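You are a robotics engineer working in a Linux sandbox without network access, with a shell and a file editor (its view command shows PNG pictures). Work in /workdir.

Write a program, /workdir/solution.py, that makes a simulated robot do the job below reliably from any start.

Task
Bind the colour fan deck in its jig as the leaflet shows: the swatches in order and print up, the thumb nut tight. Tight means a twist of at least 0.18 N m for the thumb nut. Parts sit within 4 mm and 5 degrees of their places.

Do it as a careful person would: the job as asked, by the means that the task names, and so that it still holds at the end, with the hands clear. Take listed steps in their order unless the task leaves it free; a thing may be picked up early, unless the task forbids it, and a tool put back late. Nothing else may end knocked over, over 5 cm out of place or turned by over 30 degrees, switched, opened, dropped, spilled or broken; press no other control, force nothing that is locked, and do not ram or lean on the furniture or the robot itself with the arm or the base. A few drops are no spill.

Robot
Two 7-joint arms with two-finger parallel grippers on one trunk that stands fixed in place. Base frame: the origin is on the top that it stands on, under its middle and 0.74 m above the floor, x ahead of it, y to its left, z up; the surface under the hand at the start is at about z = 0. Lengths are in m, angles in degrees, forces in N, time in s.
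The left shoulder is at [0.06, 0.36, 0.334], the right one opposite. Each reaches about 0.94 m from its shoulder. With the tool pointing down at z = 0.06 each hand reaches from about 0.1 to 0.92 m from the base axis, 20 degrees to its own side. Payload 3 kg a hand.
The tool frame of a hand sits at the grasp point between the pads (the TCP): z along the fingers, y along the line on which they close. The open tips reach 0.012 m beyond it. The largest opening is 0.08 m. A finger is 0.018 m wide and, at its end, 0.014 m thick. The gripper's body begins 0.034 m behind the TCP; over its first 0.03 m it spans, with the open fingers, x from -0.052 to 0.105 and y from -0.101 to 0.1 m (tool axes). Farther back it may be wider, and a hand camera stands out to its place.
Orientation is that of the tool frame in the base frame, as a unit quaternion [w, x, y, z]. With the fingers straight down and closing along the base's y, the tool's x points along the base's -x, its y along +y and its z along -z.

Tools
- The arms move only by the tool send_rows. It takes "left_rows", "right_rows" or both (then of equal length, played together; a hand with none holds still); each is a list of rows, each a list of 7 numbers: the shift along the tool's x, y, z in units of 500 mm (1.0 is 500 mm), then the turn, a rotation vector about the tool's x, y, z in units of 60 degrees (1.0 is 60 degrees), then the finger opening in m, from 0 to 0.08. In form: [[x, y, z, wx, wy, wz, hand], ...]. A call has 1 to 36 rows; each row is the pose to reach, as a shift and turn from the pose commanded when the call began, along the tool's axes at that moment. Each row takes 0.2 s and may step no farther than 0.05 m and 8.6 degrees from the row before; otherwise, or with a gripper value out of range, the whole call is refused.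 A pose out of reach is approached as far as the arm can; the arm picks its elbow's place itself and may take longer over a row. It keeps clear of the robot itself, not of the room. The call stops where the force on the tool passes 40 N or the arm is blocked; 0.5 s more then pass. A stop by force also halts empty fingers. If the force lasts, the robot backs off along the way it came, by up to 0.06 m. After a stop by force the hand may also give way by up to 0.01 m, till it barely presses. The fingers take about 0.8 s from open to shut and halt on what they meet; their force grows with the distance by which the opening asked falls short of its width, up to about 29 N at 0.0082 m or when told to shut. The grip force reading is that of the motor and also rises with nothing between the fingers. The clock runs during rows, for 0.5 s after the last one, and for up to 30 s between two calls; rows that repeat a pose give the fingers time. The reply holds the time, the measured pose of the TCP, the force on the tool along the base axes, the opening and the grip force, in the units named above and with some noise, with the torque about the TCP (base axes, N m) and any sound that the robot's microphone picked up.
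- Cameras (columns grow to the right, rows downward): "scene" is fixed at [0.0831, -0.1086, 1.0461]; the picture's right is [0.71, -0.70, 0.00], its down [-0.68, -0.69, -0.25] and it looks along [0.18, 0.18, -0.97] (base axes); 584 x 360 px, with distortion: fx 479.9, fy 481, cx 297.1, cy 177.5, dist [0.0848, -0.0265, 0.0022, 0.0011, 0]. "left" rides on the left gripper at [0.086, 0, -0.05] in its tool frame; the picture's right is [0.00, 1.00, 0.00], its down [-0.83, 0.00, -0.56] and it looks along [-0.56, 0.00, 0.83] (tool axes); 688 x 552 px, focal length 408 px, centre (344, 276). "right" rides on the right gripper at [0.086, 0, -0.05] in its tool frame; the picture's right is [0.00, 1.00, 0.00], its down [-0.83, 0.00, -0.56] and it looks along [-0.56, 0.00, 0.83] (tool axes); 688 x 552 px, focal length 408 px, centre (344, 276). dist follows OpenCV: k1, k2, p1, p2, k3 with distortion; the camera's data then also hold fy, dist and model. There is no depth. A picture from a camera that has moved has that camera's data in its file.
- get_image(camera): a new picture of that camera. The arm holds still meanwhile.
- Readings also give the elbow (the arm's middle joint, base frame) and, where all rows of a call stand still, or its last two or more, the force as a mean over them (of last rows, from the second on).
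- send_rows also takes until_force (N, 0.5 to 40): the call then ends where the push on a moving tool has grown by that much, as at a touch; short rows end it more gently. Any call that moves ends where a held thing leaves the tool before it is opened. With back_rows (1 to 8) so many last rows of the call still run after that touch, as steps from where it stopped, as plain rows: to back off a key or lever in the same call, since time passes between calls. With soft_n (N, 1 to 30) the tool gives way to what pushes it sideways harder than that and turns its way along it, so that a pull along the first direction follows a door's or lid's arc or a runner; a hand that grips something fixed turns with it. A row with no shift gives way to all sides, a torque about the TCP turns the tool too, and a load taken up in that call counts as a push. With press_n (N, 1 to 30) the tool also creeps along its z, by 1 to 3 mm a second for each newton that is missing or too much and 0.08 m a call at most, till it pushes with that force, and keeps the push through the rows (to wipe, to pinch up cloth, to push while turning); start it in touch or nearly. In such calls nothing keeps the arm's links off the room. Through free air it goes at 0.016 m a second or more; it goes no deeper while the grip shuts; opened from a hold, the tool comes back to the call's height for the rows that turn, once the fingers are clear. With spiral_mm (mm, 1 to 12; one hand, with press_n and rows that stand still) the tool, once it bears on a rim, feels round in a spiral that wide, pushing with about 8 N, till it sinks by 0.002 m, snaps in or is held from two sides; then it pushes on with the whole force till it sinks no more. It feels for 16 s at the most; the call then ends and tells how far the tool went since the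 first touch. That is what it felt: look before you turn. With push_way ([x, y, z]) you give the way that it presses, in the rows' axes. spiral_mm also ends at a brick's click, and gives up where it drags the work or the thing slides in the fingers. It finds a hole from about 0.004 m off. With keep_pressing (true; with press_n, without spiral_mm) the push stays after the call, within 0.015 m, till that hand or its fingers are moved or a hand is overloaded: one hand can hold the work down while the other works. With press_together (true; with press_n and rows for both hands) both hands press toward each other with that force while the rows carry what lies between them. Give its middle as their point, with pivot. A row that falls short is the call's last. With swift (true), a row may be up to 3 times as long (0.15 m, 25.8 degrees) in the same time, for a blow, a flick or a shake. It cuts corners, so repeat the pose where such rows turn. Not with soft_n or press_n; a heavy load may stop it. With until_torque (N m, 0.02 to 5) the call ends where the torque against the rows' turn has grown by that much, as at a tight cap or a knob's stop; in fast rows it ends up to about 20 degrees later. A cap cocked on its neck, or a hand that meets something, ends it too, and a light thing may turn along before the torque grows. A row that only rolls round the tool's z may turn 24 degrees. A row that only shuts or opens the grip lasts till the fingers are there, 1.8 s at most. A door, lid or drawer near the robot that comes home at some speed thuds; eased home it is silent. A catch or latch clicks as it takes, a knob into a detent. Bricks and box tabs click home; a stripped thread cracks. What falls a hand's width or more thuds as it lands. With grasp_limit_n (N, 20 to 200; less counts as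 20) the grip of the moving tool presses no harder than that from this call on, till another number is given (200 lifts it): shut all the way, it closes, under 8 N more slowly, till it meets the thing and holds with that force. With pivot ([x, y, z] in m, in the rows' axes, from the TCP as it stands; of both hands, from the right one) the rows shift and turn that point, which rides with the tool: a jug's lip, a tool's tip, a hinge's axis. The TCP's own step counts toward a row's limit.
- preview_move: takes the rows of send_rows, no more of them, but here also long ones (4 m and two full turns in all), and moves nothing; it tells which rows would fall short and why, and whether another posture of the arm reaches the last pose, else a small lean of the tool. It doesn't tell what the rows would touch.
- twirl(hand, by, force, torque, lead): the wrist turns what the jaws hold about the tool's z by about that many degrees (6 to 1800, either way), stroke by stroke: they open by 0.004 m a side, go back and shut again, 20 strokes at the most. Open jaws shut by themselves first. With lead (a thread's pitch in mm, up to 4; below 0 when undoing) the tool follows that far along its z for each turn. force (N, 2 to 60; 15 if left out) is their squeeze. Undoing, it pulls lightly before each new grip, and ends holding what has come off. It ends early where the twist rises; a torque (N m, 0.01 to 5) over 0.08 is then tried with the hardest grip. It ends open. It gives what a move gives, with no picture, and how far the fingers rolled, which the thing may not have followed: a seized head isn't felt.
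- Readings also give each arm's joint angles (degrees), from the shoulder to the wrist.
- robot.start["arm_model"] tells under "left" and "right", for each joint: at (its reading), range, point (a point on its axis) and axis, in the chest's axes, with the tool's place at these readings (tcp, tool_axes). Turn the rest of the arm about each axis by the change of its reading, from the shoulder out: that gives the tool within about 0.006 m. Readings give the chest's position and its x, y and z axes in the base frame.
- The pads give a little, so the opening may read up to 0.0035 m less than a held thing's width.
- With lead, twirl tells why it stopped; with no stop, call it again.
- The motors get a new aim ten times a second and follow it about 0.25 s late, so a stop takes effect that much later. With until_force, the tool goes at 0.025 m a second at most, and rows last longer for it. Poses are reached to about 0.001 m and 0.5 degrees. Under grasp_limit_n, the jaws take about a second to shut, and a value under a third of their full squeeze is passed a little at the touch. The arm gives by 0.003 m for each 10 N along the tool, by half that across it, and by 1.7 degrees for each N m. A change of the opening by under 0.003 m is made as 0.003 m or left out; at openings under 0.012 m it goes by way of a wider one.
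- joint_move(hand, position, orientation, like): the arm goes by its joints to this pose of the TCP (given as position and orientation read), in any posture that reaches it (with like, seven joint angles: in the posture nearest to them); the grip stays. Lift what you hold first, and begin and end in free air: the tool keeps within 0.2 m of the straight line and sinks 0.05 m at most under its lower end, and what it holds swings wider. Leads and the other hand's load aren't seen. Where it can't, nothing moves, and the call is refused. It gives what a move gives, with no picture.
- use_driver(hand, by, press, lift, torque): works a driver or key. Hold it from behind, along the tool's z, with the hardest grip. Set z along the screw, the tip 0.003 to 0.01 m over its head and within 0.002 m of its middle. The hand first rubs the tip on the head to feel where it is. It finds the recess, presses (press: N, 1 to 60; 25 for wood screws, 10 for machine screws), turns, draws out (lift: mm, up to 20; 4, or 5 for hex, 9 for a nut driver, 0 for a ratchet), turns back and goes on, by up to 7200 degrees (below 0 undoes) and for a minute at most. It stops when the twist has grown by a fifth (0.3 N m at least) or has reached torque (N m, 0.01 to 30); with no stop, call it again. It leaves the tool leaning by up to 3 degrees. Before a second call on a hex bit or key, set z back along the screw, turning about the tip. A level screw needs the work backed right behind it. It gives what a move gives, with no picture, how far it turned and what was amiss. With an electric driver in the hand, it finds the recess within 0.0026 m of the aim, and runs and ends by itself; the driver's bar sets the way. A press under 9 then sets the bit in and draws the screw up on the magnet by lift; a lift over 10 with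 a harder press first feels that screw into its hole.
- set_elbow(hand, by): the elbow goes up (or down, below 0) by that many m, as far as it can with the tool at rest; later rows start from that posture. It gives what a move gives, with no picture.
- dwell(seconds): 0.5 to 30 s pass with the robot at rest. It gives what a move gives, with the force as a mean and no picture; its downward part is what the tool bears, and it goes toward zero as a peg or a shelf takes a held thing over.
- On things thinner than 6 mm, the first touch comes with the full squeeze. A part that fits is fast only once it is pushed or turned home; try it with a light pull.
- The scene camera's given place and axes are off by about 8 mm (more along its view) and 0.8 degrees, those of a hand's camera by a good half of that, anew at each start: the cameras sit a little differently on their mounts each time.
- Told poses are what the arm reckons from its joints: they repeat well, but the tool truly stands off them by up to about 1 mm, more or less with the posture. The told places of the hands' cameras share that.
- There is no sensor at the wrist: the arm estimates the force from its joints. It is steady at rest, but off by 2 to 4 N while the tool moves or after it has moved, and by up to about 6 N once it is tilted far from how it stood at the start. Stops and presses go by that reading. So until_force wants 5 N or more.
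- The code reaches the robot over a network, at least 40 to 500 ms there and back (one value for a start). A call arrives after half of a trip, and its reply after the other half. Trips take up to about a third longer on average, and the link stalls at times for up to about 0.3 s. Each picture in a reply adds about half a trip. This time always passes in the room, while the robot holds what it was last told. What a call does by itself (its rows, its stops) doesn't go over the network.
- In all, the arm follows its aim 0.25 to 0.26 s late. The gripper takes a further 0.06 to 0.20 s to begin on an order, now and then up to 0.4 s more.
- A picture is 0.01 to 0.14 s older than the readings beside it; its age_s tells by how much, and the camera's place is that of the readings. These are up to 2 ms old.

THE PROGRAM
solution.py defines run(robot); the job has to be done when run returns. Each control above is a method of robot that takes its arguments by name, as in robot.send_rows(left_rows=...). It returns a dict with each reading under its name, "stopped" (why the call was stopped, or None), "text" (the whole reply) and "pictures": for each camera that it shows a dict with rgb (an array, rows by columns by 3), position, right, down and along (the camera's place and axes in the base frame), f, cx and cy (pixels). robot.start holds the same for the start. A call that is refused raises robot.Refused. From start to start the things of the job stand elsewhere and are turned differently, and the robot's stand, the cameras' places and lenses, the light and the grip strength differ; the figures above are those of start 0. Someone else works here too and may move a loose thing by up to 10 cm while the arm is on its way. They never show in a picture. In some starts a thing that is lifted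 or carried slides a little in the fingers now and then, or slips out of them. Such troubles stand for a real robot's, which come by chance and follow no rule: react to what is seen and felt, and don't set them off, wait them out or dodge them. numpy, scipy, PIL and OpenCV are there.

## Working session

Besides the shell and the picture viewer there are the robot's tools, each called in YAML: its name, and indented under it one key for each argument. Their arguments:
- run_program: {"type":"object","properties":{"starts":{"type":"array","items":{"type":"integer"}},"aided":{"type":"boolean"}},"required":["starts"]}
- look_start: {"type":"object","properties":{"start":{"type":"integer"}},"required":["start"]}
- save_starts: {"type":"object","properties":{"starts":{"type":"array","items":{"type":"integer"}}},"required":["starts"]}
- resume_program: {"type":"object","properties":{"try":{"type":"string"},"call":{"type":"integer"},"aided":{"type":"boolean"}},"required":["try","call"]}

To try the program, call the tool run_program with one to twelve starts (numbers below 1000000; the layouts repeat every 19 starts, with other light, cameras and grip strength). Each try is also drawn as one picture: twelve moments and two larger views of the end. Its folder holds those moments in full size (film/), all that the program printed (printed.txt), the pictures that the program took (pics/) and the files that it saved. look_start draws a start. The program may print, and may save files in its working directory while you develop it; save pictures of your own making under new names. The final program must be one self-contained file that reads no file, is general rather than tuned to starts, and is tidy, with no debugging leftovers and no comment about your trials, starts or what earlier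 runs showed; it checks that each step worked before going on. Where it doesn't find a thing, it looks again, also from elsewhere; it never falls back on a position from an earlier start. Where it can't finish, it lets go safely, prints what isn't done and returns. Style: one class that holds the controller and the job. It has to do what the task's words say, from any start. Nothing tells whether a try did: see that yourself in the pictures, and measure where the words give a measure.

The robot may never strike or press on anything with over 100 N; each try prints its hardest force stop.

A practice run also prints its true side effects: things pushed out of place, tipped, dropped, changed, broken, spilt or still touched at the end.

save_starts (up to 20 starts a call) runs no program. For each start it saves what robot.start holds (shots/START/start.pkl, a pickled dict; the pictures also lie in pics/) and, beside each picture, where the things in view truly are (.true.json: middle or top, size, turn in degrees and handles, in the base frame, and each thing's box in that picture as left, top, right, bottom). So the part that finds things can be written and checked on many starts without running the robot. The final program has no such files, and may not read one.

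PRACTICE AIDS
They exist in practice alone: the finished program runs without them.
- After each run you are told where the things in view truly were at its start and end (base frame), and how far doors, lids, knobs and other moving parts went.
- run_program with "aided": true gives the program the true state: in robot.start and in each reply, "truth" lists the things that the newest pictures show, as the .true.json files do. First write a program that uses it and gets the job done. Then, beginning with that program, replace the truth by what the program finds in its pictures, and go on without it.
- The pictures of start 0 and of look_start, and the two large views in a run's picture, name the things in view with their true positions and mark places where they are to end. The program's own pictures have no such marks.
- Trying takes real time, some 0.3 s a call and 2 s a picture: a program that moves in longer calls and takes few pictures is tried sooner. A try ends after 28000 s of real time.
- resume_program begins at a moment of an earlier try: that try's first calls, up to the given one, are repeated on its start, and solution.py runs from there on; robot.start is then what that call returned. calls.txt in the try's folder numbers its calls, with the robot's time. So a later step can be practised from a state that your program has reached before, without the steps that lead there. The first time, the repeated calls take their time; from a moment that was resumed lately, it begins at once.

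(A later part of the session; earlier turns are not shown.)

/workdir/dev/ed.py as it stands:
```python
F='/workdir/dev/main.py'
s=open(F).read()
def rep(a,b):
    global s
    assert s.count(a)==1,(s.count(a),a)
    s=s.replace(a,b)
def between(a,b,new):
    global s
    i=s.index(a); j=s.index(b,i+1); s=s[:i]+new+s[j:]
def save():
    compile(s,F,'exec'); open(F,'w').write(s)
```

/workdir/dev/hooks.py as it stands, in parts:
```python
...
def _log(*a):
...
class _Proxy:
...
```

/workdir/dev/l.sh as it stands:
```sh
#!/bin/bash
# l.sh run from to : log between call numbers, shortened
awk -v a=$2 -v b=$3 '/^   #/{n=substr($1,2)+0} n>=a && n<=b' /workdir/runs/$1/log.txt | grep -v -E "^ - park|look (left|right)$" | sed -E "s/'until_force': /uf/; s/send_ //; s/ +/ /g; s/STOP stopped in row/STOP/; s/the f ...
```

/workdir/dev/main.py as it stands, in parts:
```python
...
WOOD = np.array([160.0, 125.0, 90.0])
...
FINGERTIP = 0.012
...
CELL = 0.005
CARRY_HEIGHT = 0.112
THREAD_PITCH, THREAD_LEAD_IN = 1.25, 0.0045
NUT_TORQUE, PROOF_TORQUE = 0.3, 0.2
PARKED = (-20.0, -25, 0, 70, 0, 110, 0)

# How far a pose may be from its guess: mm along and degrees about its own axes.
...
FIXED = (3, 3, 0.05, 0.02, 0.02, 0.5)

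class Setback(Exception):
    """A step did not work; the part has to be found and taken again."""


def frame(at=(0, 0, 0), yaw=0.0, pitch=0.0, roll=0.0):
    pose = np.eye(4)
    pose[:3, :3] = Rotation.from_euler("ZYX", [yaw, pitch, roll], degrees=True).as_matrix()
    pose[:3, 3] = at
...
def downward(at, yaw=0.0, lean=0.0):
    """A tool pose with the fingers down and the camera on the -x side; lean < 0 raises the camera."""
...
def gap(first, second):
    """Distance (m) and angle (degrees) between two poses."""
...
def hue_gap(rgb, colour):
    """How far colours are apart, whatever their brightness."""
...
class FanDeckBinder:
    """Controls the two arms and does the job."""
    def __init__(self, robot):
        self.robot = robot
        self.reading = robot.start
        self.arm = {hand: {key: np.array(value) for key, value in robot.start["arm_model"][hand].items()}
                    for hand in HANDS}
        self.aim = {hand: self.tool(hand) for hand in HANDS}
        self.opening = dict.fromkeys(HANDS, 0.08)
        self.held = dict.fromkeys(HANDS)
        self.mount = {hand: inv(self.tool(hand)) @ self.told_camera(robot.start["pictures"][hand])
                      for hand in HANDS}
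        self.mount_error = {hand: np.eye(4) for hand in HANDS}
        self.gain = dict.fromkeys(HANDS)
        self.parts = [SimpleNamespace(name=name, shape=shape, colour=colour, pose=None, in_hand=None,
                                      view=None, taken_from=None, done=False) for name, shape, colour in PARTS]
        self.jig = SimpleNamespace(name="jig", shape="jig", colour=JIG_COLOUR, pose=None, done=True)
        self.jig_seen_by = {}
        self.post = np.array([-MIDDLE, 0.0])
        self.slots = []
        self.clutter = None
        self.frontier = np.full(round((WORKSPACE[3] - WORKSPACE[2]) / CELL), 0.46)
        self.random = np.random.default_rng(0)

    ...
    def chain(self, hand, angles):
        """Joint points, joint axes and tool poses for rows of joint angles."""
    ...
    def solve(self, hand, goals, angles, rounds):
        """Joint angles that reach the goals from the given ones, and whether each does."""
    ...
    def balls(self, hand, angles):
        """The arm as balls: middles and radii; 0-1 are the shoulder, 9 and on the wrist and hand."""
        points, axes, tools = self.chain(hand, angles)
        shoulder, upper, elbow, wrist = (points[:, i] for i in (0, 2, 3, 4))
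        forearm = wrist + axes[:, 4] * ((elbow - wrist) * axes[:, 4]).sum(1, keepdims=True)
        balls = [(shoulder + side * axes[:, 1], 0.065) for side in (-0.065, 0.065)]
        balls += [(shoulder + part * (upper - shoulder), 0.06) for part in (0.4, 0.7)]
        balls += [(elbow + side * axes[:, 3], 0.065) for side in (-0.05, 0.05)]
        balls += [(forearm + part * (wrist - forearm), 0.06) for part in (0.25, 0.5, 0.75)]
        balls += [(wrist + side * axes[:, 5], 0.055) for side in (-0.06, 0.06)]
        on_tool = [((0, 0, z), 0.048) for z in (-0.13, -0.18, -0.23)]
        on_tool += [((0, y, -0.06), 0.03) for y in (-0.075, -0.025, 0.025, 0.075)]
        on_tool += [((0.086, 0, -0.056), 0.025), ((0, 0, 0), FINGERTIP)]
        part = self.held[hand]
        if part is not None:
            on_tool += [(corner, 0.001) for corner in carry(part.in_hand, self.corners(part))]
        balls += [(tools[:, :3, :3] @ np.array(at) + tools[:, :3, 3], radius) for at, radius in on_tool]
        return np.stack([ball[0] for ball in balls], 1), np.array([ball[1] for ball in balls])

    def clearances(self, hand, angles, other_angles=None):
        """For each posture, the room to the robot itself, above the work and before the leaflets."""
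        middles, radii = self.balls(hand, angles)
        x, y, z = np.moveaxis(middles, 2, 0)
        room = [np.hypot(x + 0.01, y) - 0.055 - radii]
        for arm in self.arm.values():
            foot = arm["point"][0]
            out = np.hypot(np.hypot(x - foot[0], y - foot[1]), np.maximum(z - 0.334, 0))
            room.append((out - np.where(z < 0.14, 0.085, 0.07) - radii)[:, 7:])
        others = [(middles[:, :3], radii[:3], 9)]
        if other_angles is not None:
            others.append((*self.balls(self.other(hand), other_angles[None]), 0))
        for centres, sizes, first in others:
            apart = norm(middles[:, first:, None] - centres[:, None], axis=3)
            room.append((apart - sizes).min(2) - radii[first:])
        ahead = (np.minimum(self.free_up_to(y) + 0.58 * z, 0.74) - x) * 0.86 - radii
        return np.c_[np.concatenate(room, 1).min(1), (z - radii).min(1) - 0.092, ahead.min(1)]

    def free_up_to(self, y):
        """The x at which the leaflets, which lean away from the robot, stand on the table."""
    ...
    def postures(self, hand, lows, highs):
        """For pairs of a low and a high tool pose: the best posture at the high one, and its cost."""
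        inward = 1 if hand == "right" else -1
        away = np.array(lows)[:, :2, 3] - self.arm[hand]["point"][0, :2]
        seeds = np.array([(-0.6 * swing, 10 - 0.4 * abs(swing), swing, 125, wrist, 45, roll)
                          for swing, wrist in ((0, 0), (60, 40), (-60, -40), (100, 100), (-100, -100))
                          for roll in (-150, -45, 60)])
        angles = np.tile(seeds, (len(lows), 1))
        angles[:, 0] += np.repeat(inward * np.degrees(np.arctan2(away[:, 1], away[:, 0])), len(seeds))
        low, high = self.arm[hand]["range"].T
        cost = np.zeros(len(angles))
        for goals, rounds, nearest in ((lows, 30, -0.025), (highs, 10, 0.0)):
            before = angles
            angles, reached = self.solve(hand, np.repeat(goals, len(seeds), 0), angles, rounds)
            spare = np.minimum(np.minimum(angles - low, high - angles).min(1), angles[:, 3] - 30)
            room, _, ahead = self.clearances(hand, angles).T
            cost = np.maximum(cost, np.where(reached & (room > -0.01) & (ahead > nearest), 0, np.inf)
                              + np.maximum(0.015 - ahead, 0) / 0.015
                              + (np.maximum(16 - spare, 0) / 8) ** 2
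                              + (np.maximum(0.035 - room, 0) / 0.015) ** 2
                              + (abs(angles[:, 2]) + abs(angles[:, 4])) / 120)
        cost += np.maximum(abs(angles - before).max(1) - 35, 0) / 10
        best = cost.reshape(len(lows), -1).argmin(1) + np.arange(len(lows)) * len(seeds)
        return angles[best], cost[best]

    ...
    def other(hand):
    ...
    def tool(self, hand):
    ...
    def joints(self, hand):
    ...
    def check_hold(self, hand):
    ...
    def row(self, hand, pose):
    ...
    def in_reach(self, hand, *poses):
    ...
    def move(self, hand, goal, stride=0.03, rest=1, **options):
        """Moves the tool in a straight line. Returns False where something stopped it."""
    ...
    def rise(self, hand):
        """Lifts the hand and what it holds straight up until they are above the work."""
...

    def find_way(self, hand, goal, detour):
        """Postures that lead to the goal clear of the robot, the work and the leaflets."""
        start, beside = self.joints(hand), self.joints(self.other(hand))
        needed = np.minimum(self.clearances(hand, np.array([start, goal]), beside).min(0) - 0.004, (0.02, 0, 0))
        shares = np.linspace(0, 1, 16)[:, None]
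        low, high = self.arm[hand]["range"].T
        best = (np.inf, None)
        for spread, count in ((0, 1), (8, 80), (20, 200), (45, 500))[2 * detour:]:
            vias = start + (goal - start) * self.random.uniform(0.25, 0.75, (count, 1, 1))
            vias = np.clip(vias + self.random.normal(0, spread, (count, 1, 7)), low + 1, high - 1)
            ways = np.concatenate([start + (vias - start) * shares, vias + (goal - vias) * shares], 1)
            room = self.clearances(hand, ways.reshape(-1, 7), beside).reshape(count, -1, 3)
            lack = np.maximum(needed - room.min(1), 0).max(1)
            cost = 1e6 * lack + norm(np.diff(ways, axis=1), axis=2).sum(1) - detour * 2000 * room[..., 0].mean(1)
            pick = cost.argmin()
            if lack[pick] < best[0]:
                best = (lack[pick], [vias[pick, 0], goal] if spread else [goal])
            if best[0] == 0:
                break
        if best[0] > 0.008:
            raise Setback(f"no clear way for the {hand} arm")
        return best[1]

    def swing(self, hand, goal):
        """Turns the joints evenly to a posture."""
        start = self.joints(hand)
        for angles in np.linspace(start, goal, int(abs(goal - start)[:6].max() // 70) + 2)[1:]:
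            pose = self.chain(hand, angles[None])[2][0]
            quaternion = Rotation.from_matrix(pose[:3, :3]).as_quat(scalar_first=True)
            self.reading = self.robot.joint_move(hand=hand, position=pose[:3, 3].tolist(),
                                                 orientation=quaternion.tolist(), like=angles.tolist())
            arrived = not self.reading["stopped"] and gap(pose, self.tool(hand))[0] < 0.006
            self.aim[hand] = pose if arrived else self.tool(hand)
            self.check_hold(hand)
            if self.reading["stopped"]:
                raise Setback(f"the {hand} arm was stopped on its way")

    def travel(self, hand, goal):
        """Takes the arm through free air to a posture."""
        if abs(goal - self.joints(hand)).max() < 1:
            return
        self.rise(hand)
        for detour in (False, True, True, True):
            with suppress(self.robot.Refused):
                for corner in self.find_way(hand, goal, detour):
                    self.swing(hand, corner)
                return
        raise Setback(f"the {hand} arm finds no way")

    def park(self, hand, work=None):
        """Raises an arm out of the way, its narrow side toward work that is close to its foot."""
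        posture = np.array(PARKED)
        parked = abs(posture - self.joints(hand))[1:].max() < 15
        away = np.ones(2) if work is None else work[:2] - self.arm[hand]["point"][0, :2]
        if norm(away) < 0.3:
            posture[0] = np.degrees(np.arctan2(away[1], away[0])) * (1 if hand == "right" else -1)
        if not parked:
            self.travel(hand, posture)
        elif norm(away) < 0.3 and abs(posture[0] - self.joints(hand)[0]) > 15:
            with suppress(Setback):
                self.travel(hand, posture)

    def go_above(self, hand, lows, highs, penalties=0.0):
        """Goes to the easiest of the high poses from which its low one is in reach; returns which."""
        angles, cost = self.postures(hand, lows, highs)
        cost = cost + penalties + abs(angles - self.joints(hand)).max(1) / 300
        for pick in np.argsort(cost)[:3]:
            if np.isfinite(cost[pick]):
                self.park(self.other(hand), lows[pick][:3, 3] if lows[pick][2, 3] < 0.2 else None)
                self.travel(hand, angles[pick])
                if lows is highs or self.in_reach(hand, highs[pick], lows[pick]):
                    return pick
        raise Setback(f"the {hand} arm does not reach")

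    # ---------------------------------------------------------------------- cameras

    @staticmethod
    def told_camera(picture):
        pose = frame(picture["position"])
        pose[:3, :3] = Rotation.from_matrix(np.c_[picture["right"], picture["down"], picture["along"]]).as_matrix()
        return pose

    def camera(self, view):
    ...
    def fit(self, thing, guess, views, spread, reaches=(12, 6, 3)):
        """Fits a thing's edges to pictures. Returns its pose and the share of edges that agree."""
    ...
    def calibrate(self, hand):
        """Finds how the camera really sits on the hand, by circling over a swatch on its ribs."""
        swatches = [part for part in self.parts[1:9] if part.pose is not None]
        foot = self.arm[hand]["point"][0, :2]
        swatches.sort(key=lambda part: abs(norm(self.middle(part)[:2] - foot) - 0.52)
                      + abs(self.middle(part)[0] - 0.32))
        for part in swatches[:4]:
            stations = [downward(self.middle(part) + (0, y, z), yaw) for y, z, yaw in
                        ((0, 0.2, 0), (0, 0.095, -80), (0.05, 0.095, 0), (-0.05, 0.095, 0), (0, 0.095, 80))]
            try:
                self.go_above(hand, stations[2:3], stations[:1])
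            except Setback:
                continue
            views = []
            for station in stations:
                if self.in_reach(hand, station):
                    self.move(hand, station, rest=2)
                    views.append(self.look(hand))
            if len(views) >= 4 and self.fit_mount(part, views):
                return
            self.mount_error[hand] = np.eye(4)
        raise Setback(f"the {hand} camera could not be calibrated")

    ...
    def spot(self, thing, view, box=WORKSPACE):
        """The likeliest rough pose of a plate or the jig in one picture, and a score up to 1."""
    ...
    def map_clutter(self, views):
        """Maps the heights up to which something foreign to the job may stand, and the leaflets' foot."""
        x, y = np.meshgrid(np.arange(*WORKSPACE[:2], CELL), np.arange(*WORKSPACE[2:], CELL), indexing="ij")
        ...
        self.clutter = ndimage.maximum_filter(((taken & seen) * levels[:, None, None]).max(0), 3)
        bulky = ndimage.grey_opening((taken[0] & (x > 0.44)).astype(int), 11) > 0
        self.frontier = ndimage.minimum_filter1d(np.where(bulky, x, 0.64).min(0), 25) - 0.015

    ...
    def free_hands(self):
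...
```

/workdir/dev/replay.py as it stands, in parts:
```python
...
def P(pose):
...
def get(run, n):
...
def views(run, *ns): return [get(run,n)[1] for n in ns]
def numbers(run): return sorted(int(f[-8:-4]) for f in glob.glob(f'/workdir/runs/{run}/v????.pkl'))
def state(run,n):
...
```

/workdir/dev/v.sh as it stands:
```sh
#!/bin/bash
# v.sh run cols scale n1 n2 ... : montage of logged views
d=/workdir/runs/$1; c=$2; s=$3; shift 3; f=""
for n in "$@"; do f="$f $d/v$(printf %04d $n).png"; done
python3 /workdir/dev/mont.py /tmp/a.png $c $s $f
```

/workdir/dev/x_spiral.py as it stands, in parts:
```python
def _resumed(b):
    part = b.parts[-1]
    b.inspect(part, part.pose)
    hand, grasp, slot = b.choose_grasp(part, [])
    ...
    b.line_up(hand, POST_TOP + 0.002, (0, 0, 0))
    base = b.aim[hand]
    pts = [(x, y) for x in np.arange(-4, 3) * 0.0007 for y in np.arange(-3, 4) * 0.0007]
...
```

resume_program:
  try: "017_start4"
  call: 369
  aided: true

```text
start 4: the program ran to its end; ended at 590 s after 20 calls; force stops 0; side effects: none; picture: runs/020_start4/film.png
truly, at the start (base frame, m): back cover middle [0.305, 0.037, 0.043], turned 107.0 degrees; purple swatch middle [0.375, 0.161, 0.016], turned -90.0 degrees; blue swatch middle [0.263, -0.228, 0.016], turned -91.0 degrees; teal swatch middle [0.215, 0.236, 0.016], turned 90.0 degrees; green swatch middle [0.423, -0.23, 0.016], turned -91.0 degrees; yellow swatch middle [0.215, 0.086, 0.016], turned -90.0 degrees; orange swatch middle [0.375, 0.236, 0.016], turned -90.0 degrees; red swatch middle [0.261, -0.303, 0.016], turned 89.0 degrees; pink swatch middle [0.215, 0.161, 0.016], turned -90.0 degrees; front cover middle [0.424, -0.155, 0.016], turned -91.0 degrees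; spacer collar middle [0.454, 0.344, 0.005], turned 0.0 degrees; thumb nut middle [0.544, -0.266, 0.007], turned -44.0 degrees; leaflet middle [0.618, -0.009, 0.133], turned -89.0 degrees; ribbed drying board middle [0.295, 0.161, 0.007], turned -90.0 degrees; ribbed drying board middle [0.343, -0.229, 0.007], turned -91.0 degrees
truly, at the end (base frame, m): back cover middle [0.335, -0.03, 0.049], turned -90.0 degrees; purple swatch middle [0.336, -0.03, 0.024], turned -90.0 degrees; blue swatch middle [0.335, -0.029, 0.028], turned -90.0 degrees; teal swatch middle [0.335, -0.03, 0.032], turned -90.0 degrees; green swatch middle [0.336, -0.03, 0.036], turned -90.0 degrees; yellow swatch middle [0.335, -0.03, 0.04], turned -90.0 degrees; orange swatch middle [0.335, -0.031, 0.043], turned -90.0 degrees; red swatch middle [0.335, -0.03, 0.047], turned -90.0 degrees; pink swatch middle [0.335, -0.029, 0.051], turned -90.0 degrees; front cover middle [0.335, -0.029, 0.055], turned -90.0 degrees; spacer collar middle [0.288, -0.03, 0.062], turned 5.0 degrees; thumb nut middle [0.541, -0.304, 0.007], turned 20.0 degrees; orange tester pot middle [0.404, -0.391, 0.026], turned -120.0 degrees; sign arch middle [0.479, -0.47, 0.048], turned -90.0 degrees; ribbed drying board middle [0.343, -0.229, 0.007], turned -91.0 degrees; arch holder middle [0.495, -0.47, 0.011], turned -90.0 degrees
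CRASH ^^^^^^^^^^^^^^^^^^^^^^^^^^^^^^^^^^^
  File "solution.py", line 312, in move
    self.check_hold(hand)
    ~~~~~~~~~~~~~~~^^^^^^
  File "solution.py", line 286, in check_hold
    raise Setback(f"the {part.name} is not between the fingers")
<run_path>.Setback: the thumb nut is not between the fingers
```

View /tmp/a.png

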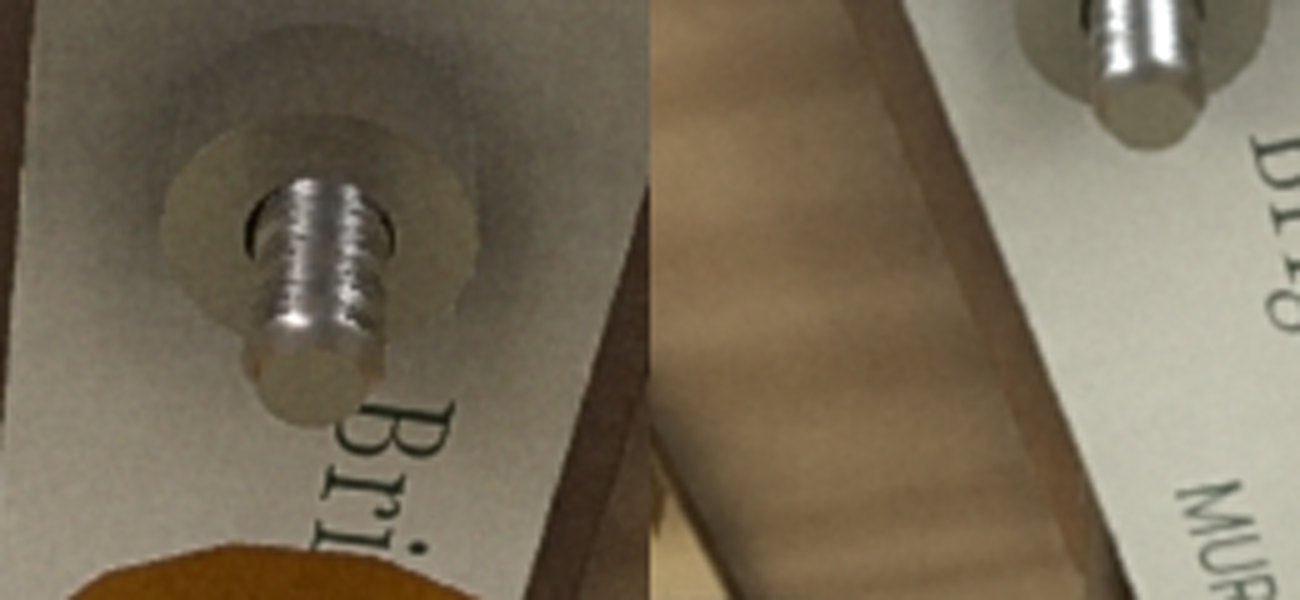

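```bash
cd /workdir/dev; python3 - <<'EOF'
s=open('x_spiral.py').read()
a=s.index('    b.inspect'); c=s.index('    base = b.aim')
body=''.join('        '+l+'\n' for l in s[a:c].splitlines())
s=s[:a]+'    while True:\n        try:\n'+body+'            break\n        except Setback:\n            b.free_hands()\n'+s[c:]
open('x_spiral.py','w').write(s)
EOF
./build.py 017_start4 369 x_spiral.py; python3 -c "
from replay import *
N=numbers('017_start4')[:6]; b=state('017_start4',369); ims=[]
for v in views('017_start4',*N):
    f=hue_gap(cv2.GaussianBlur(v.rgb,(0,0),1.5),WOOD)>.06
    im=np.uint8(v.rgb.clip(0,255))[...,::-1].copy(); im[f]=im[f]//2+np.uint8((127,0,0)); ims.append(cv2.resize(im,None,fx=.65,fy=.65))
cv2.imwrite('/tmp/a.png',np.vstack([np.hstack(ims[:3]),np.hstack(ims[3:])]))"
```

```text
(no output)
```

View /tmp/a.png

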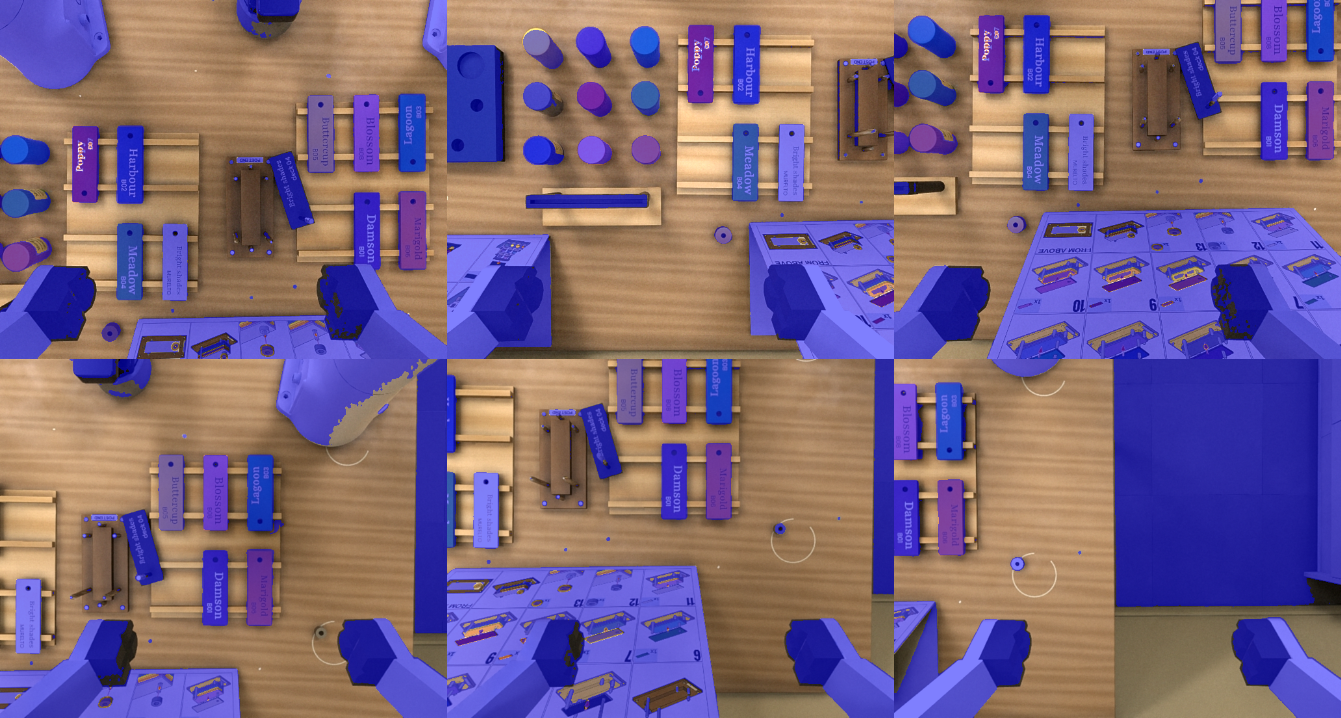

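resume_program:
  try: "017_start4"
  call: 369
  aided: true

```text
start 4: the program ran to its end; ended at 604 s after 31 calls; force stops 0; side effects: fan nut is still touched; picture: runs/021_start4/film.png
truly, at the start (base frame, m): back cover middle [0.305, 0.037, 0.043], turned 107.0 degrees; purple swatch middle [0.375, 0.161, 0.016], turned -90.0 degrees; blue swatch middle [0.263, -0.228, 0.016], turned -91.0 degrees; teal swatch middle [0.215, 0.236, 0.016], turned 90.0 degrees; green swatch middle [0.423, -0.23, 0.016], turned -91.0 degrees; yellow swatch middle [0.215, 0.086, 0.016], turned -90.0 degrees; orange swatch middle [0.375, 0.236, 0.016], turned -90.0 degrees; red swatch middle [0.261, -0.303, 0.016], turned 89.0 degrees; pink swatch middle [0.215, 0.161, 0.016], turned -90.0 degrees; front cover middle [0.424, -0.155, 0.016], turned -91.0 degrees; spacer collar middle [0.454, 0.344, 0.005], turned 0.0 degrees; thumb nut middle [0.544, -0.266, 0.007], turned -44.0 degrees; leaflet middle [0.618, -0.009, 0.133], turned -89.0 degrees; ribbed drying board middle [0.295, 0.161, 0.007], turned -90.0 degrees; ribbed drying board middle [0.343, -0.229, 0.007], turned -91.0 degrees
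truly, at the end (base frame, m): back cover middle [0.335, -0.031, 0.055], turned -90.0 degrees; purple swatch middle [0.335, -0.031, 0.03], turned -90.0 degrees; blue swatch middle [0.335, -0.03, 0.034], turned -90.0 degrees; teal swatch middle [0.335, -0.03, 0.038], turned -90.0 degrees; green swatch middle [0.335, -0.031, 0.042], turned -90.0 degrees; yellow swatch middle [0.334, -0.03, 0.046], turned -90.0 degrees; orange swatch middle [0.335, -0.031, 0.05], turned -90.0 degrees; red swatch middle [0.335, -0.03, 0.054], turned -90.0 degrees; pink swatch middle [0.335, -0.03, 0.058], turned -90.0 degrees; front cover middle [0.335, -0.03, 0.062], turned -90.0 degrees; spacer collar middle [0.288, -0.031, 0.068], turned 6.0 degrees; thumb nut middle [0.287, -0.031, 0.087], turned -97.0 degrees; ribbed drying board middle [0.295, 0.161, 0.007], turned -90.0 degrees; ribbed drying board middle [0.343, -0.229, 0.007], turned -91.0 degrees; leaflet middle [0.619, -0.006, 0.133], turned -89.0 degrees; green tester pot middle [0.322, -0.391, 0.026], turned -105.0 degrees
```

```bash
cd /workdir/dev; ./l.sh 021_start4 390 500 200 | grep -v "fit jig" | tail -18; python3 -c "
from replay import *
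N=numbers('017_start4')[:6]; b=state('017_start4',int(sorted(glob.glob('/workdir/runs/017_start4/state*'))[0][-8:-4])); print(b.frontier[60:190:4]); V=views('017_start4',*N)
for v in V:
    b.map_clutter([v]); print(b.frontier[60:190:4])
print([(p.name,P(p.pose)) for p in b.parts])"
```

```text
 #390 595s joint r at [287. -30.9 112.7] F [-1.2, 0.4, 0.7] op 0.0244 g 33 
 POSTURE differs [-10. 0. 9. 0. -1. -0. 0.] [ 54. 2. 1. 156. -1. 23. 41.]
 #392 596s r at [286.9 -30.9 112.4] F [-1.0, 0.6, 1.0] op 0.0244 g 33 
 fit thumb nut v[393] [285.3 -31.3 110.9 | -60.0 -0.8 0.2] share 0.90 moved 2.3 mm 0.7 deg T [-2.7 -0.4 1.4]
 fit thumb nut v[393] [285.3 -31.3 110.9 | -60.0 -0.8 0.2] share 0.90 moved 2.3 mm 0.7 deg T [-2.7 -0.4 1.4]
 in hand [1.7 0.1 1.2 | -105.0 0.1 -179.2]
 #394 598s r at [289.2 -30.8 98.2] F [-1.7, -0.2, 0.9] op 0.0244 g 33 
 fit thumb nut v[395] [288.2 -31.1 96.7 | -60.0 -0.0 0.4] share 0.94 moved 0.5 mm 0.4 deg T [-2.8 -0. 1.2]
 in hand [1.3 0.1 1.5 | -105.0 0.2 -178.8]
 #396 599s r at [289.4 -30.9 95.4] F [-1.1, 0.0, 1.0] op 0.0244 g 33 
 #397 601s r at [286.3 -31.3 95.5] F [-1.4, 0.6, 0.7] op 0.0244 g 33 
 #398 602s r {uf10} at [286.4 -30.9 90.4] F [-1.1, 0.8, -0.8] op 0.0244 g 33 
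PECK -2.8 -0.7 -> [-2.8 -0.7 -5. ] False [-1.1, 0.8, -0.8]
 #399 604s r at [286.1 -31.3 96.8] F [-1.1, 0.7, -2.4] op 0.0244 g 33 
PECK CAUGHT
END calls 400 clock 603.9 real 42 cpu 6
[0.625 0.625 0.625 0.625 0.625 0.625 0.625 0.625 0.625 0.625 0.625 0.625 0.625 0.625 0.625 0.625 0.52  0.52  0.52  0.52  0.52  0.52  0.52  0.52  0.52  0.52  0.52  0.595 0.595 0.615 0.615 0.615 0.625]
[0.425 0.425 0.425 0.425 0.425 0.425 0.425 0.425 0.425 0.565 0.565 0.565 0.5   0.5   0.5   0.5   0.5   0.5   0.5   0.5   0.425 0.425 0.425 0.425 0.425 0.425 0.425 0.425 0.425 0.425 0.425 0.425 0.425]
[0.625 0.625 0.625 0.625 0.54  0.54  0.54  0.54  0.54  0.54  0.54  0.54  0.54  0.54  0.505 0.505 0.425 0.425 0.425 0.425 0.425 0.425 0.425 0.425 0.425 0.425 0.425 0.425 0.425 0.425 0.425 0.425 0.425]
[0.595 0.595 0.595 0.595 0.595 0.595 0.595 0.55  0.55  0.55  0.55  0.55  0.55  0.55  0.505 0.505 0.505 0.505 0.505 0.505 0.505 0.505 0.505 0.505 0.505 0.505 0.505 0.505 0.505 0.425 0.425 0.425 0.425]
[0.425 0.425 0.425 0.425 0.425 0.425 0.425 0.425 0.425 0.425 0.425 0.425 0.425 0.425 0.425 0.425 0.425 0.425 0.425 0.425 0.425 0.425 0.5   0.5   0.5   0.5   0.5   0.5   0.5   0.545 0.545 0.545 0.58 ]
[0.425 0.425 0.425 0.425 0.425 0.425 0.425 0.425 0.425 0.425 0.425 0.515 0.515 0.52  0.52  0.51  0.51  0.51  0.51  0.51  0.51  0.51  0.51  0.51  0.515 0.515 0.515 0.515 0.535 0.535 0.535 0.535 0.625]
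[0.425 0.425 0.425 0.425 0.425 0.425 0.425 0.425 0.425 0.425 0.425 0.425 0.425 0.425 0.425 0.425 0.425 0.425 0.425 0.425 0.425 0.425 0.425 0.425 0.425 0.425 0.425 0.425 0.425 0.54  0.535 0.535 0.535]
[('back cover', '[350.4 55.0 11.4 | -161.3 0.0 0.1]'), ('purple swatch', '[327.2 160.9 17.6 | 0.2 0.0 -0.1]'), ('blue swatch', '[215.3 -227.2 18.0 | -1.0 -0.0 0.1]'), ('teal swatch', '[263.9 238.0 18.2 | -179.5 0.0 0.0]'), ('green swatch', '[375.7 -230.6 19.5 | -0.8 -0.0 0.0]'), ('yellow swatch', '[170.8 87.2 20.1 | 0.7 0.0 0.0]'), ('orange swatch', '[329.5 236.4 22.5 | 0.2 -0.0 0.0]'), ('red swatch', '[309.1 -304.2 18.2 | 179.1 0.0 -0.0]'), ('pink swatch', '[169.1 161.9 19.9 | 0.3 -0.0 -0.0]'), ('front cover', '[376.6 -155.1 18.1 | -0.9 0.0 0.0]'), ('spacer collar', '[455.3 346.1 10.9 | -0.0 0.0 -0.0]'), ('thumb nut', '[543.5 -266.8 15.1 | -0.0 -0.0 0.0]')]
```

```bash
cd /workdir/dev; cat > x_reach.py <<'EOF'
def run(robot):
    proxy = _Proxy(robot)
    b = FanDeckBinder(proxy)
    b.frontier[:] = 0.5
    out = []
    def go(hand, p, q):
        quaternion = Rotation.from_matrix(p[:3, :3]).as_quat(scalar_first=True)
        b.reading = proxy.joint_move(hand=hand, position=p[:3, 3].tolist(), orientation=quaternion.tolist(), like=q.tolist())
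        b.aim[hand] = p
    try:
        b.park("right", np.array([0.25, -0.36, 0]))
        for foot, bearing, r0, yaw, z in (((0.06, -0.36), -8, .3, 180, .118), ((0.06, -0.36), 40, .3, 180, .118), ((0.06, -0.36), 10, .3, 180, .2), ((0.06, -0.36), -8, .3, 0, .118), ((0.06, -0.36), 40, .3, 0, .118), ((0.06, -0.36), 10, .3, -80, .17), ((0.06, -0.36), 10, .3, 80, .17),
                                          ((0, 0), 0, .22, 0, .118), ((0.06, 0.36), -30, .34, 0, .118)):
            d = np.array([np.cos(np.radians(bearing)), np.sin(np.radians(bearing)), 0])
            p = downward(np.r_[foot, z] + r0 * d, yaw)
            b.travel("left", b.postures("left", [p], [p])[0][0])
            for r in np.arange(r0 - .015, 0.1, -0.015):
                p = downward(np.r_[foot, z] + r * d, yaw)
                q, ok = b.solve("left", p[None], b.joints("left")[None], 20)
                c = b.clearances("left", q, b.joints("right"))[0, 0]
                try:
                    go("left", p, q[0])
                except robot.Refused as e:
                    e2 = downward(np.r_[foot, z] + 0.05 * d, yaw)
                    _log("EDGE", foot, bearing, yaw, z, "r %.3f model %.3f" % (r, c), ok, q.round(), e, robot.preview_move(left_rows=[[*b.row("left", e2).tolist(), 0.08]])["text"][35:110])
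                    out.append((q[0], b.joints("right")))
                    break
            b.move("left", downward(np.r_[foot, z] + r0 * d, yaw))
        _pk.dump(out, open("edge.pkl", "wb"))
    except BaseException:
        print(_tb.format_exc())
EOF
python3 - <<'EOF'
from ed import *
between('''        start = self.joints(hand)
        for angles in np.linspace(start, goal, int(''','''            pose = self.chain''','''        start = self.joints(hand)
        way = self.chain(hand, np.linspace(start, goal, 9))[2][:, :3, 3]
        bulge = norm(way - np.linspace(way[0], way[-1], 9), axis=1).max()
        for angles in np.linspace(start, goal, 2 + int(max(abs(goal - start)[:6].max() / 70, (bulge / 0.1) ** 0.5)))[1:]:
''')
rep("0.58 * z, 0.74)","0.58 * z, self.frontier.min() + 0.19)")
rep("for detour in (False, True, True, True):","for detour in (False,):")
save()
EOF
./build.py x_reach.py
```

```text
(no output)
```

run_program:
  starts: [0]
  aided: true

```text
start 0: the program ran to its end; ended at 103 s after 91 calls; force stops 0; side effects: none; picture: runs/022_start0/film.png
truly, at the start (base frame, m): back cover middle [0.391, 0.036, 0.044], turned -124.0 degrees; purple swatch middle [0.363, 0.155, 0.016], turned -89.0 degrees; blue swatch middle [0.297, -0.227, 0.016], turned -84.0 degrees; teal swatch middle [0.202, 0.227, 0.016], turned 91.0 degrees; green swatch middle [0.456, -0.209, 0.016], turned -84.0 degrees; yellow swatch middle [0.205, 0.077, 0.016], turned -89.0 degrees; orange swatch middle [0.362, 0.23, 0.016], turned -89.0 degrees; red swatch middle [0.305, -0.301, 0.016], turned 96.0 degrees; pink swatch middle [0.203, 0.152, 0.016], turned -89.0 degrees; front cover middle [0.448, -0.135, 0.016], turned -84.0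 degrees; spacer collar middle [0.332, 0.31, 0.005], turned -29.0 degrees; thumb nut middle [0.464, -0.284, 0.012], turned 96.0 degrees; leaflet middle [0.638, -0.011, 0.133], turned -91.0 degrees; ribbed drying board middle [0.283, 0.153, 0.007], turned -89.0 degrees; ribbed drying board middle [0.376, -0.218, 0.007], turned -84.0 degrees
truly, at the end (base frame, m): back cover middle [0.391, 0.036, 0.044], turned -124.0 degrees; purple swatch middle [0.363, 0.155, 0.016], turned -89.0 degrees; blue swatch middle [0.297, -0.227, 0.016], turned -84.0 degrees; teal swatch middle [0.202, 0.227, 0.016], turned 91.0 degrees; green swatch middle [0.456, -0.209, 0.016], turned -84.0 degrees; yellow swatch middle [0.205, 0.077, 0.016], turned -89.0 degrees; orange swatch middle [0.362, 0.23, 0.016], turned -89.0 degrees; red swatch middle [0.305, -0.301, 0.016], turned 96.0 degrees; pink swatch middle [0.203, 0.152, 0.016], turned -89.0 degrees; front cover middle [0.448, -0.135, 0.016], turned -84.0 degrees; thumb nut middle [0.464, -0.284, 0.012], turned 96.0 degrees; ribbed drying board middle [0.283, 0.153, 0.007], turned -89.0 degrees; leaflet middle [0.638, -0.011, 0.133], turned -91.0 degrees; ribbed drying board middle [0.376, -0.218, 0.007], turned -84.0 degrees
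```

```bash
cd /workdir; grep -E "EDGE|SETBACK" runs/022_start0/log.txt
```

```text
EDGE (0.06, -0.36) -8 180 0.118 r 0.285 model 0.022 [False] [[  69.   75.    2.   28.   -2.   76. -110.]] it found no way there; nothing moved row 1: the arm would meet the other arm; short by 0.135 m and 0.0 degrees; 
EDGE (0.06, -0.36) 40 180 0.118 r 0.180 model 0.022 [ True] [[  72.   29.    6.  112.   -4.   39. -100.]] it found no way there; nothing moved row 1: the arm would meet the other arm; short by 0.095 m and 0.0 degrees; 
EDGE (0.06, -0.36) 10 180 0.2 r 0.195 model 0.021 [ True] [[  69.   37.    6.   85.   -4.   58. -103.]] it found no way there; nothing moved row 1: the arm would meet the other arm; short by 0.09 m and 0.0 degrees; n
EDGE (0.06, -0.36) -8 0 0.118 r 0.210 model 0.003 [ True] [[72. 58.  5. 60. -4. 62. 76.]] it found no way there; nothing moved row 1: the arm would meet the other arm; short by 0.131 m and 0.0 degrees; 
EDGE (0.06, -0.36) 40 0 0.118 r 0.180 model 0.020 [ True] [[ 75.  29.   3. 112.  -2.  39.  78.]] it found no way there; nothing moved row 1: the arm would meet the other arm; short by 0.094 m and 0.0 degrees; 
EDGE (0.06, -0.36) 10 -80 0.17 r 0.210 model 0.014 [ True] [[74. 39. -1. 86.  1. 55. -7.]] it found no way there; nothing moved row 1: the arm would meet the other arm; short by 0.12 m and 0.0 degrees; n
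EDGE (0.06, -0.36) 10 80 0.17 r 0.165 model -0.002 [ True] [[  42.   50.   47.   85.  -39.   63. -183.]] it found no way there; nothing moved row 1: the arm would meet the other arm; short by 0.108 m and 0.0 degrees; 
EDGE (0, 0) 0 0 0.118 r 0.100 model -0.056 [ True] [[ 69.  -4.  15. 163.   3.  21.  82.]] it found no way there; nothing moved row 1: the arm would meet the robot's body; short by 0.06 m and 0.0 degrees
EDGE (0.06, 0.36) -30 0 0.118 r 0.265 model -0.006 [False] [[ 84. -47. -79. 173. -73.  48.  76.]] it found no way there; nothing moved row 1: the arm would meet the robot's body; short by 0.23 m and 0.0 degrees
```

```bash
cd /workdir/dev; python3 - <<'EOF'
from ed import *
rep('''class Setback(Exception):
    """A step did not work; the part has to be found and taken again."""
''','''class Setback(Exception):
    """A step did not work; the part has to be found and taken again."""


class OutOfReach(Setback):
    """An arm does not get to a pose; nothing has been disturbed."""
''')
between('''        balls = [(shoulder + side''','''        part = self.held[hand]
        if part is not None:''','''        balls = [(shoulder + side * axes[:, 1], 0.075) for side in (-0.065, 0.065)]
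        balls += [(shoulder + part * (upper - shoulder), 0.06) for part in (0.4, 0.7)]
        balls += [(elbow + side * axes[:, 3], 0.065) for side in (-0.05, 0.05)]
        balls += [(forearm + part * (wrist - forearm), 0.06) for part in (0.25, 0.5, 0.75)]
        balls += [(wrist + side * axes[:, 5], 0.045) for side in (-0.06, 0.02)]
        on_tool = [((0, 0, z), 0.046) for z in (-0.13, -0.18, -0.23)]
        on_tool += [((0, y, -0.065), 0.03) for y in (-0.075, 0.075)]
        on_tool += [((0, 0, -0.08), 0.053), ((0.092, 0, -0.058), 0.02), ((0, 0, 0), FINGERTIP)]
''')
between('''        room = [np.hypot(x + 0.01, y)''','''        others = [(middles''','''
        def column(at_x, at_y, radius, top):
            return np.hypot(np.maximum(np.hypot(x - at_x, y - at_y) - radius, 0), np.maximum(z - top, 0)) - radii

        room = [column(0.02 - 0.24 * z, 0, 0.035, np.inf), column(-0.01, 0, 0.06, 0.125)]
        for arm, size in product(self.arm.values(), ((0.103, 0.16), (0.063, 0.334))):
            room.append(column(*arm["point"][0, :2], *size)[:, 7:])
''')
rep('''        ahead = (np.minimum(self.free_up_to(y) + 0.58 * z, self.frontier.min() + 0.19) - x) * 0.86 - radii
''','''        wall = max(self.frontier.min(), NEAREST_LEAFLET) + LEAFLET_DEPTH
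        ahead = np.minimum((self.free_up_to(y) + 0.58 * z - x) * 0.86, wall - x) - radii
''')
rep('''CARRY_HEIGHT = 0.112
''','''NEAREST_LEAFLET, LEAFLET_DEPTH = 0.455, 0.2
CARRY_HEIGHT = 0.112
SWING_ROOM = 0.045
''')
rep("/ CELL), 0.46)","/ CELL), NEAREST_LEAFLET)")
rep('''np.where(reached & (room > -0.01) & (ahead > nearest), 0, np.inf)''','''np.where(reached & (room > -0.015) & (ahead > nearest), 0, np.inf)''')
rep("(np.maximum(0.035 - room, 0) / 0.015) ** 2","(np.maximum(0.025 - room, 0) / 0.015) ** 2")
between('''    def find_way(self''','''    def park(self''','''    def find_way(self, hand, goal):
        """Postures that lead to the goal clear of the robot, the work, the leaflets and the wall."""
        start, beside = self.joints(hand), self.joints(self.other(hand))
        needed = np.minimum(self.clearances(hand, np.array([start, goal]), beside).min(0), (SWING_ROOM, 0.004, 0.004))
        shares = np.linspace(0, 1, 16)[:, None]
        low, high = self.arm[hand]["range"].T
        best = (np.inf, None)
        for spread, count in ((0, 1), (8, 80), (20, 200), (45, 500)):
            vias = start + (goal - start) * self.random.uniform(0.25, 0.75, (count, 1, 1))
            vias = np.clip(vias + self.random.normal(0, spread, (count, 1, 7)), low + 1, high - 1)
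            ways = np.concatenate([start + (vias - start) * shares, vias + (goal - vias) * shares], 1)
            room = self.clearances(hand, ways.reshape(-1, 7), beside).reshape(count, -1, 3)
            lack = np.maximum(needed - 0.004 - room.min(1), 0).max(1)
            pick = np.argmin(1e6 * lack + norm(np.diff(ways, axis=1), axis=2).sum(1))
            if lack[pick] < best[0]:
                best = (lack[pick], [vias[pick, 0], goal] if spread else [goal])
            if best[0] == 0:
                break
        if best[0] > 0.008:
            raise OutOfReach(f"there is no clear way for the {hand} arm")
        return best[1]

    def swing(self, hand, goal):
        """Turns the joints evenly to a posture, in pieces that are nearly straight."""
        start = self.joints(hand)
        way = self.chain(hand, np.linspace(start, goal, 9))[2][:, :3, 3]
        bulge = norm(way - np.linspace(way[0], way[-1], 9), axis=1).max()
        pieces = 1 + int(max(abs(goal - start)[:6].max() / 70, np.sqrt(bulge / 0.1)))
        for angles in np.linspace(start, goal, pieces + 1)[1:]:
            before, pose = self.tool(hand), self.chain(hand, angles[None])[2][0]
            quaternion = Rotation.from_matrix(pose[:3, :3]).as_quat(scalar_first=True)
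            self.reading = self.robot.joint_move(hand=hand, position=pose[:3, 3].tolist(),
                                                 orientation=quaternion.tolist(), like=angles.tolist())
            arrived = not self.reading["stopped"] and gap(pose, self.tool(hand))[0] < 0.006
            self.aim[hand] = pose if arrived else self.tool(hand)
            self.check_hold(hand)
            if self.reading["stopped"]:
                back = (before - self.aim[hand])[:3, 3]
                self.move(hand, frame(back * 0.04 / max(norm(back), 0.04)) @ self.aim[hand], 0.005)
                raise Setback(f"the {hand} arm was stopped on its way")

    def roomy(self, hand, angles):
        """The nearest posture toward the table's middle that leaves room for a swing of the arm."""
        pose = self.chain(hand, angles[None])[2][0]
        goals = np.array([frame(share * (0.4 - pose[0, 3], -pose[1, 3], 0)) @ pose
                          for share in np.linspace(0, 0.6, 9)[:, None]])
        options, reached = self.solve(hand, goals, np.tile(angles, (len(goals), 1)), 15)
        room, _, ahead = self.clearances(hand, options, self.joints(self.other(hand))).T
        return options[np.argmax(np.minimum(room, SWING_ROOM) + (reached & (ahead >= min(ahead[0], 0))))]

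    def glide(self, hand, angles):
        """Moves the tool straight to where a posture has it."""
        pose = self.chain(hand, angles[None])[2][0]
        if gap(pose, self.tool(hand))[0] > 0.008 and not self.move(hand, pose, 0.02):
            raise OutOfReach(f"the {hand} arm stops short")

    def travel(self, hand, goal):
        """Takes the arm through free air to a posture, if need be by way of its ready one."""
        if abs(goal - self.joints(hand)).max() < 1:
            return
        self.rise(hand)
        with suppress(OutOfReach):
            self.glide(hand, self.roomy(hand, self.joints(hand)))
        for stops in ([goal], [np.array(READY), goal]):
            with suppress(self.robot.Refused, OutOfReach):
                for stop in stops:
                    for corner in self.find_way(hand, self.roomy(hand, stop)):
                        self.swing(hand, corner)
                break
        else:
            raise OutOfReach(f"the {hand} arm finds no way")
        self.glide(hand, goal)

''')
rep('''PARKED = (-20.0, -25, 0, 70, 0, 110, 0)
''','''READY, PARKED = (25.0, -20, 0, 130, 0, 70, 0), (-20.0, -25, 0, 70, 0, 110, 0)
''')
between('''        for pick in np.argsort(cost)[:3]:''','''    # ---------------------------------------------------------------------- cameras''','''        for pick in np.argsort(cost)[:min(4, np.isfinite(cost).sum())]:
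            self.park(self.other(hand), lows[pick][:3, 3] if lows[pick][2, 3] < 0.25 else None)
            with suppress(OutOfReach):
                self.travel(hand, angles[pick])
                if lows is highs or self.in_reach(hand, highs[pick], lows[pick]):
                    return pick
        raise OutOfReach(f"the {hand} arm does not reach")

''')
rep('''        bulky = ndimage.grey_opening((taken[0] & (x > 0.44)).astype(int), 11) > 0
''','''        bulky = ndimage.uniform_filter(np.float32(taken[0] & (x > NEAREST_LEAFLET)), 11) > 0.55
''')
save()
EOF
cat > t_jig.py <<'EOF'
from replay import *
for st in (1,2,3,4):
    run='017_start%d'%st
    N=numbers(run); b=get(run,N[16])[0]; V=views(run,*N[:6])
    b.map_clutter(V); print(b.frontier[:250:8])
    for v in V:
        pose,score=b.spot(b.jig,v); p,sh=b.fit(b.jig,pose,[v],FIXED,(3,2)); print(st,P(p),round(score,2),round(sh,2))
EOF
python3 t_jig.py; ./v.sh 017_start2 3 0.65 $(python3 -c "
from replay import *
print(*numbers('017_start2')[:6])")
```

```text
[0.55  0.55  0.57  0.57  0.57  0.625 0.625 0.475 0.455 0.455 0.455 0.465 0.47  0.465 0.465 0.465 0.465 0.465 0.47  0.47  0.475 0.625 0.625 0.625 0.625 0.625 0.45  0.445 0.445 0.445 0.445 0.445]
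1 [284.9 -129.9 -0.0 | -0.0 0.0 -0.0] 0.65 1.0
1 [255.4 -669.7 -0.0 | 172.1 -0.0 0.0] 0.13 0.12
1 [284.3 -129.7 -0.0 | 0.1 0.0 -0.0] 0.48 0.97
1 [286.8 -128.4 -0.0 | -0.1 -0.0 0.0] 0.24 1.0
1 [287.2 -127.9 -0.0 | -0.2 -0.0 0.0] 0.38 0.95
1 [571.0 775.0 0.0 | -95.0 0.0 0.0] 0.16 0.0
[0.565 0.53  0.53  0.53  0.53  0.53  0.53  0.53  0.53  0.53  0.53  0.53  0.53  0.53  0.625 0.625 0.625 0.625 0.625 0.535 0.525 0.525 0.525 0.52  0.515 0.515 0.515 0.51  0.51  0.51  0.51  0.52 ]
2 [199.0 10.0 0.0 | 104.0 0.0 0.0] 0.24 0.0
2 [647.0 -106.0 0.0 | 65.0 0.0 0.0] 0.09 0.0
2 [553.0 191.4 0.0 | -112.9 -0.0 0.0] 0.11 0.17
2 [224.0 -101.0 0.0 | -95.0 0.0 0.0] 0.37 0.0
2 [685.0 -82.0 0.0 | -82.0 0.0 0.0] 0.1 0.0
2 [336.6 369.7 -0.0 | 0.0 0.0 0.0] 0.27 0.91
[0.55  0.55  0.56  0.575 0.58  0.625 0.625 0.625 0.515 0.515 0.515 0.515 0.525 0.515 0.515 0.515 0.515 0.52  0.52  0.525 0.525 0.625 0.625 0.625 0.625 0.625 0.45  0.445 0.445 0.445 0.445 0.445]
3 [335.5 -130.3 0.0 | 0.3 -0.0 0.0] 0.67 1.0
3 [335.2 -130.6 0.0 | -0.0 0.0 0.0] 0.43 0.88
3 [334.9 -130.5 0.0 | -0.0 0.0 -0.0] 0.71 0.98
3 [335.9 -131.1 0.0 | -0.1 -0.0 -0.0] 0.29 1.0
3 [335.0 -130.6 0.0 | -0.2 0.0 -0.0] 0.23 0.96
3 [429.0 778.0 0.0 | -111.0 0.0 0.0] 0.27 0.0
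[0.53  0.53  0.53  0.53  0.545 0.625 0.625 0.625 0.625 0.625 0.52  0.52  0.52  0.52  0.525 0.52  0.52  0.515 0.51  0.51  0.51  0.51  0.515 0.58  0.625 0.625 0.625 0.625 0.625 0.46  0.445 0.445]
4 [335.3 -30.0 0.0 | 0.1 0.0 -0.0] 0.66 1.0
4 [335.0 -30.2 -0.0 | -0.0 0.0 0.0] 0.58 0.93
4 [335.1 -30.2 -0.0 | 0.1 0.0 0.0] 0.66 0.98
4 [338.1 -28.5 0.0 | 0.1 0.0 0.0] 0.25 1.0
4 [338.0 -28.8 -0.0 | 0.1 0.0 0.0] 0.29 1.0
4 [610.0 780.0 0.0 | 67.0 0.0 0.0] 0.1 0.0
```

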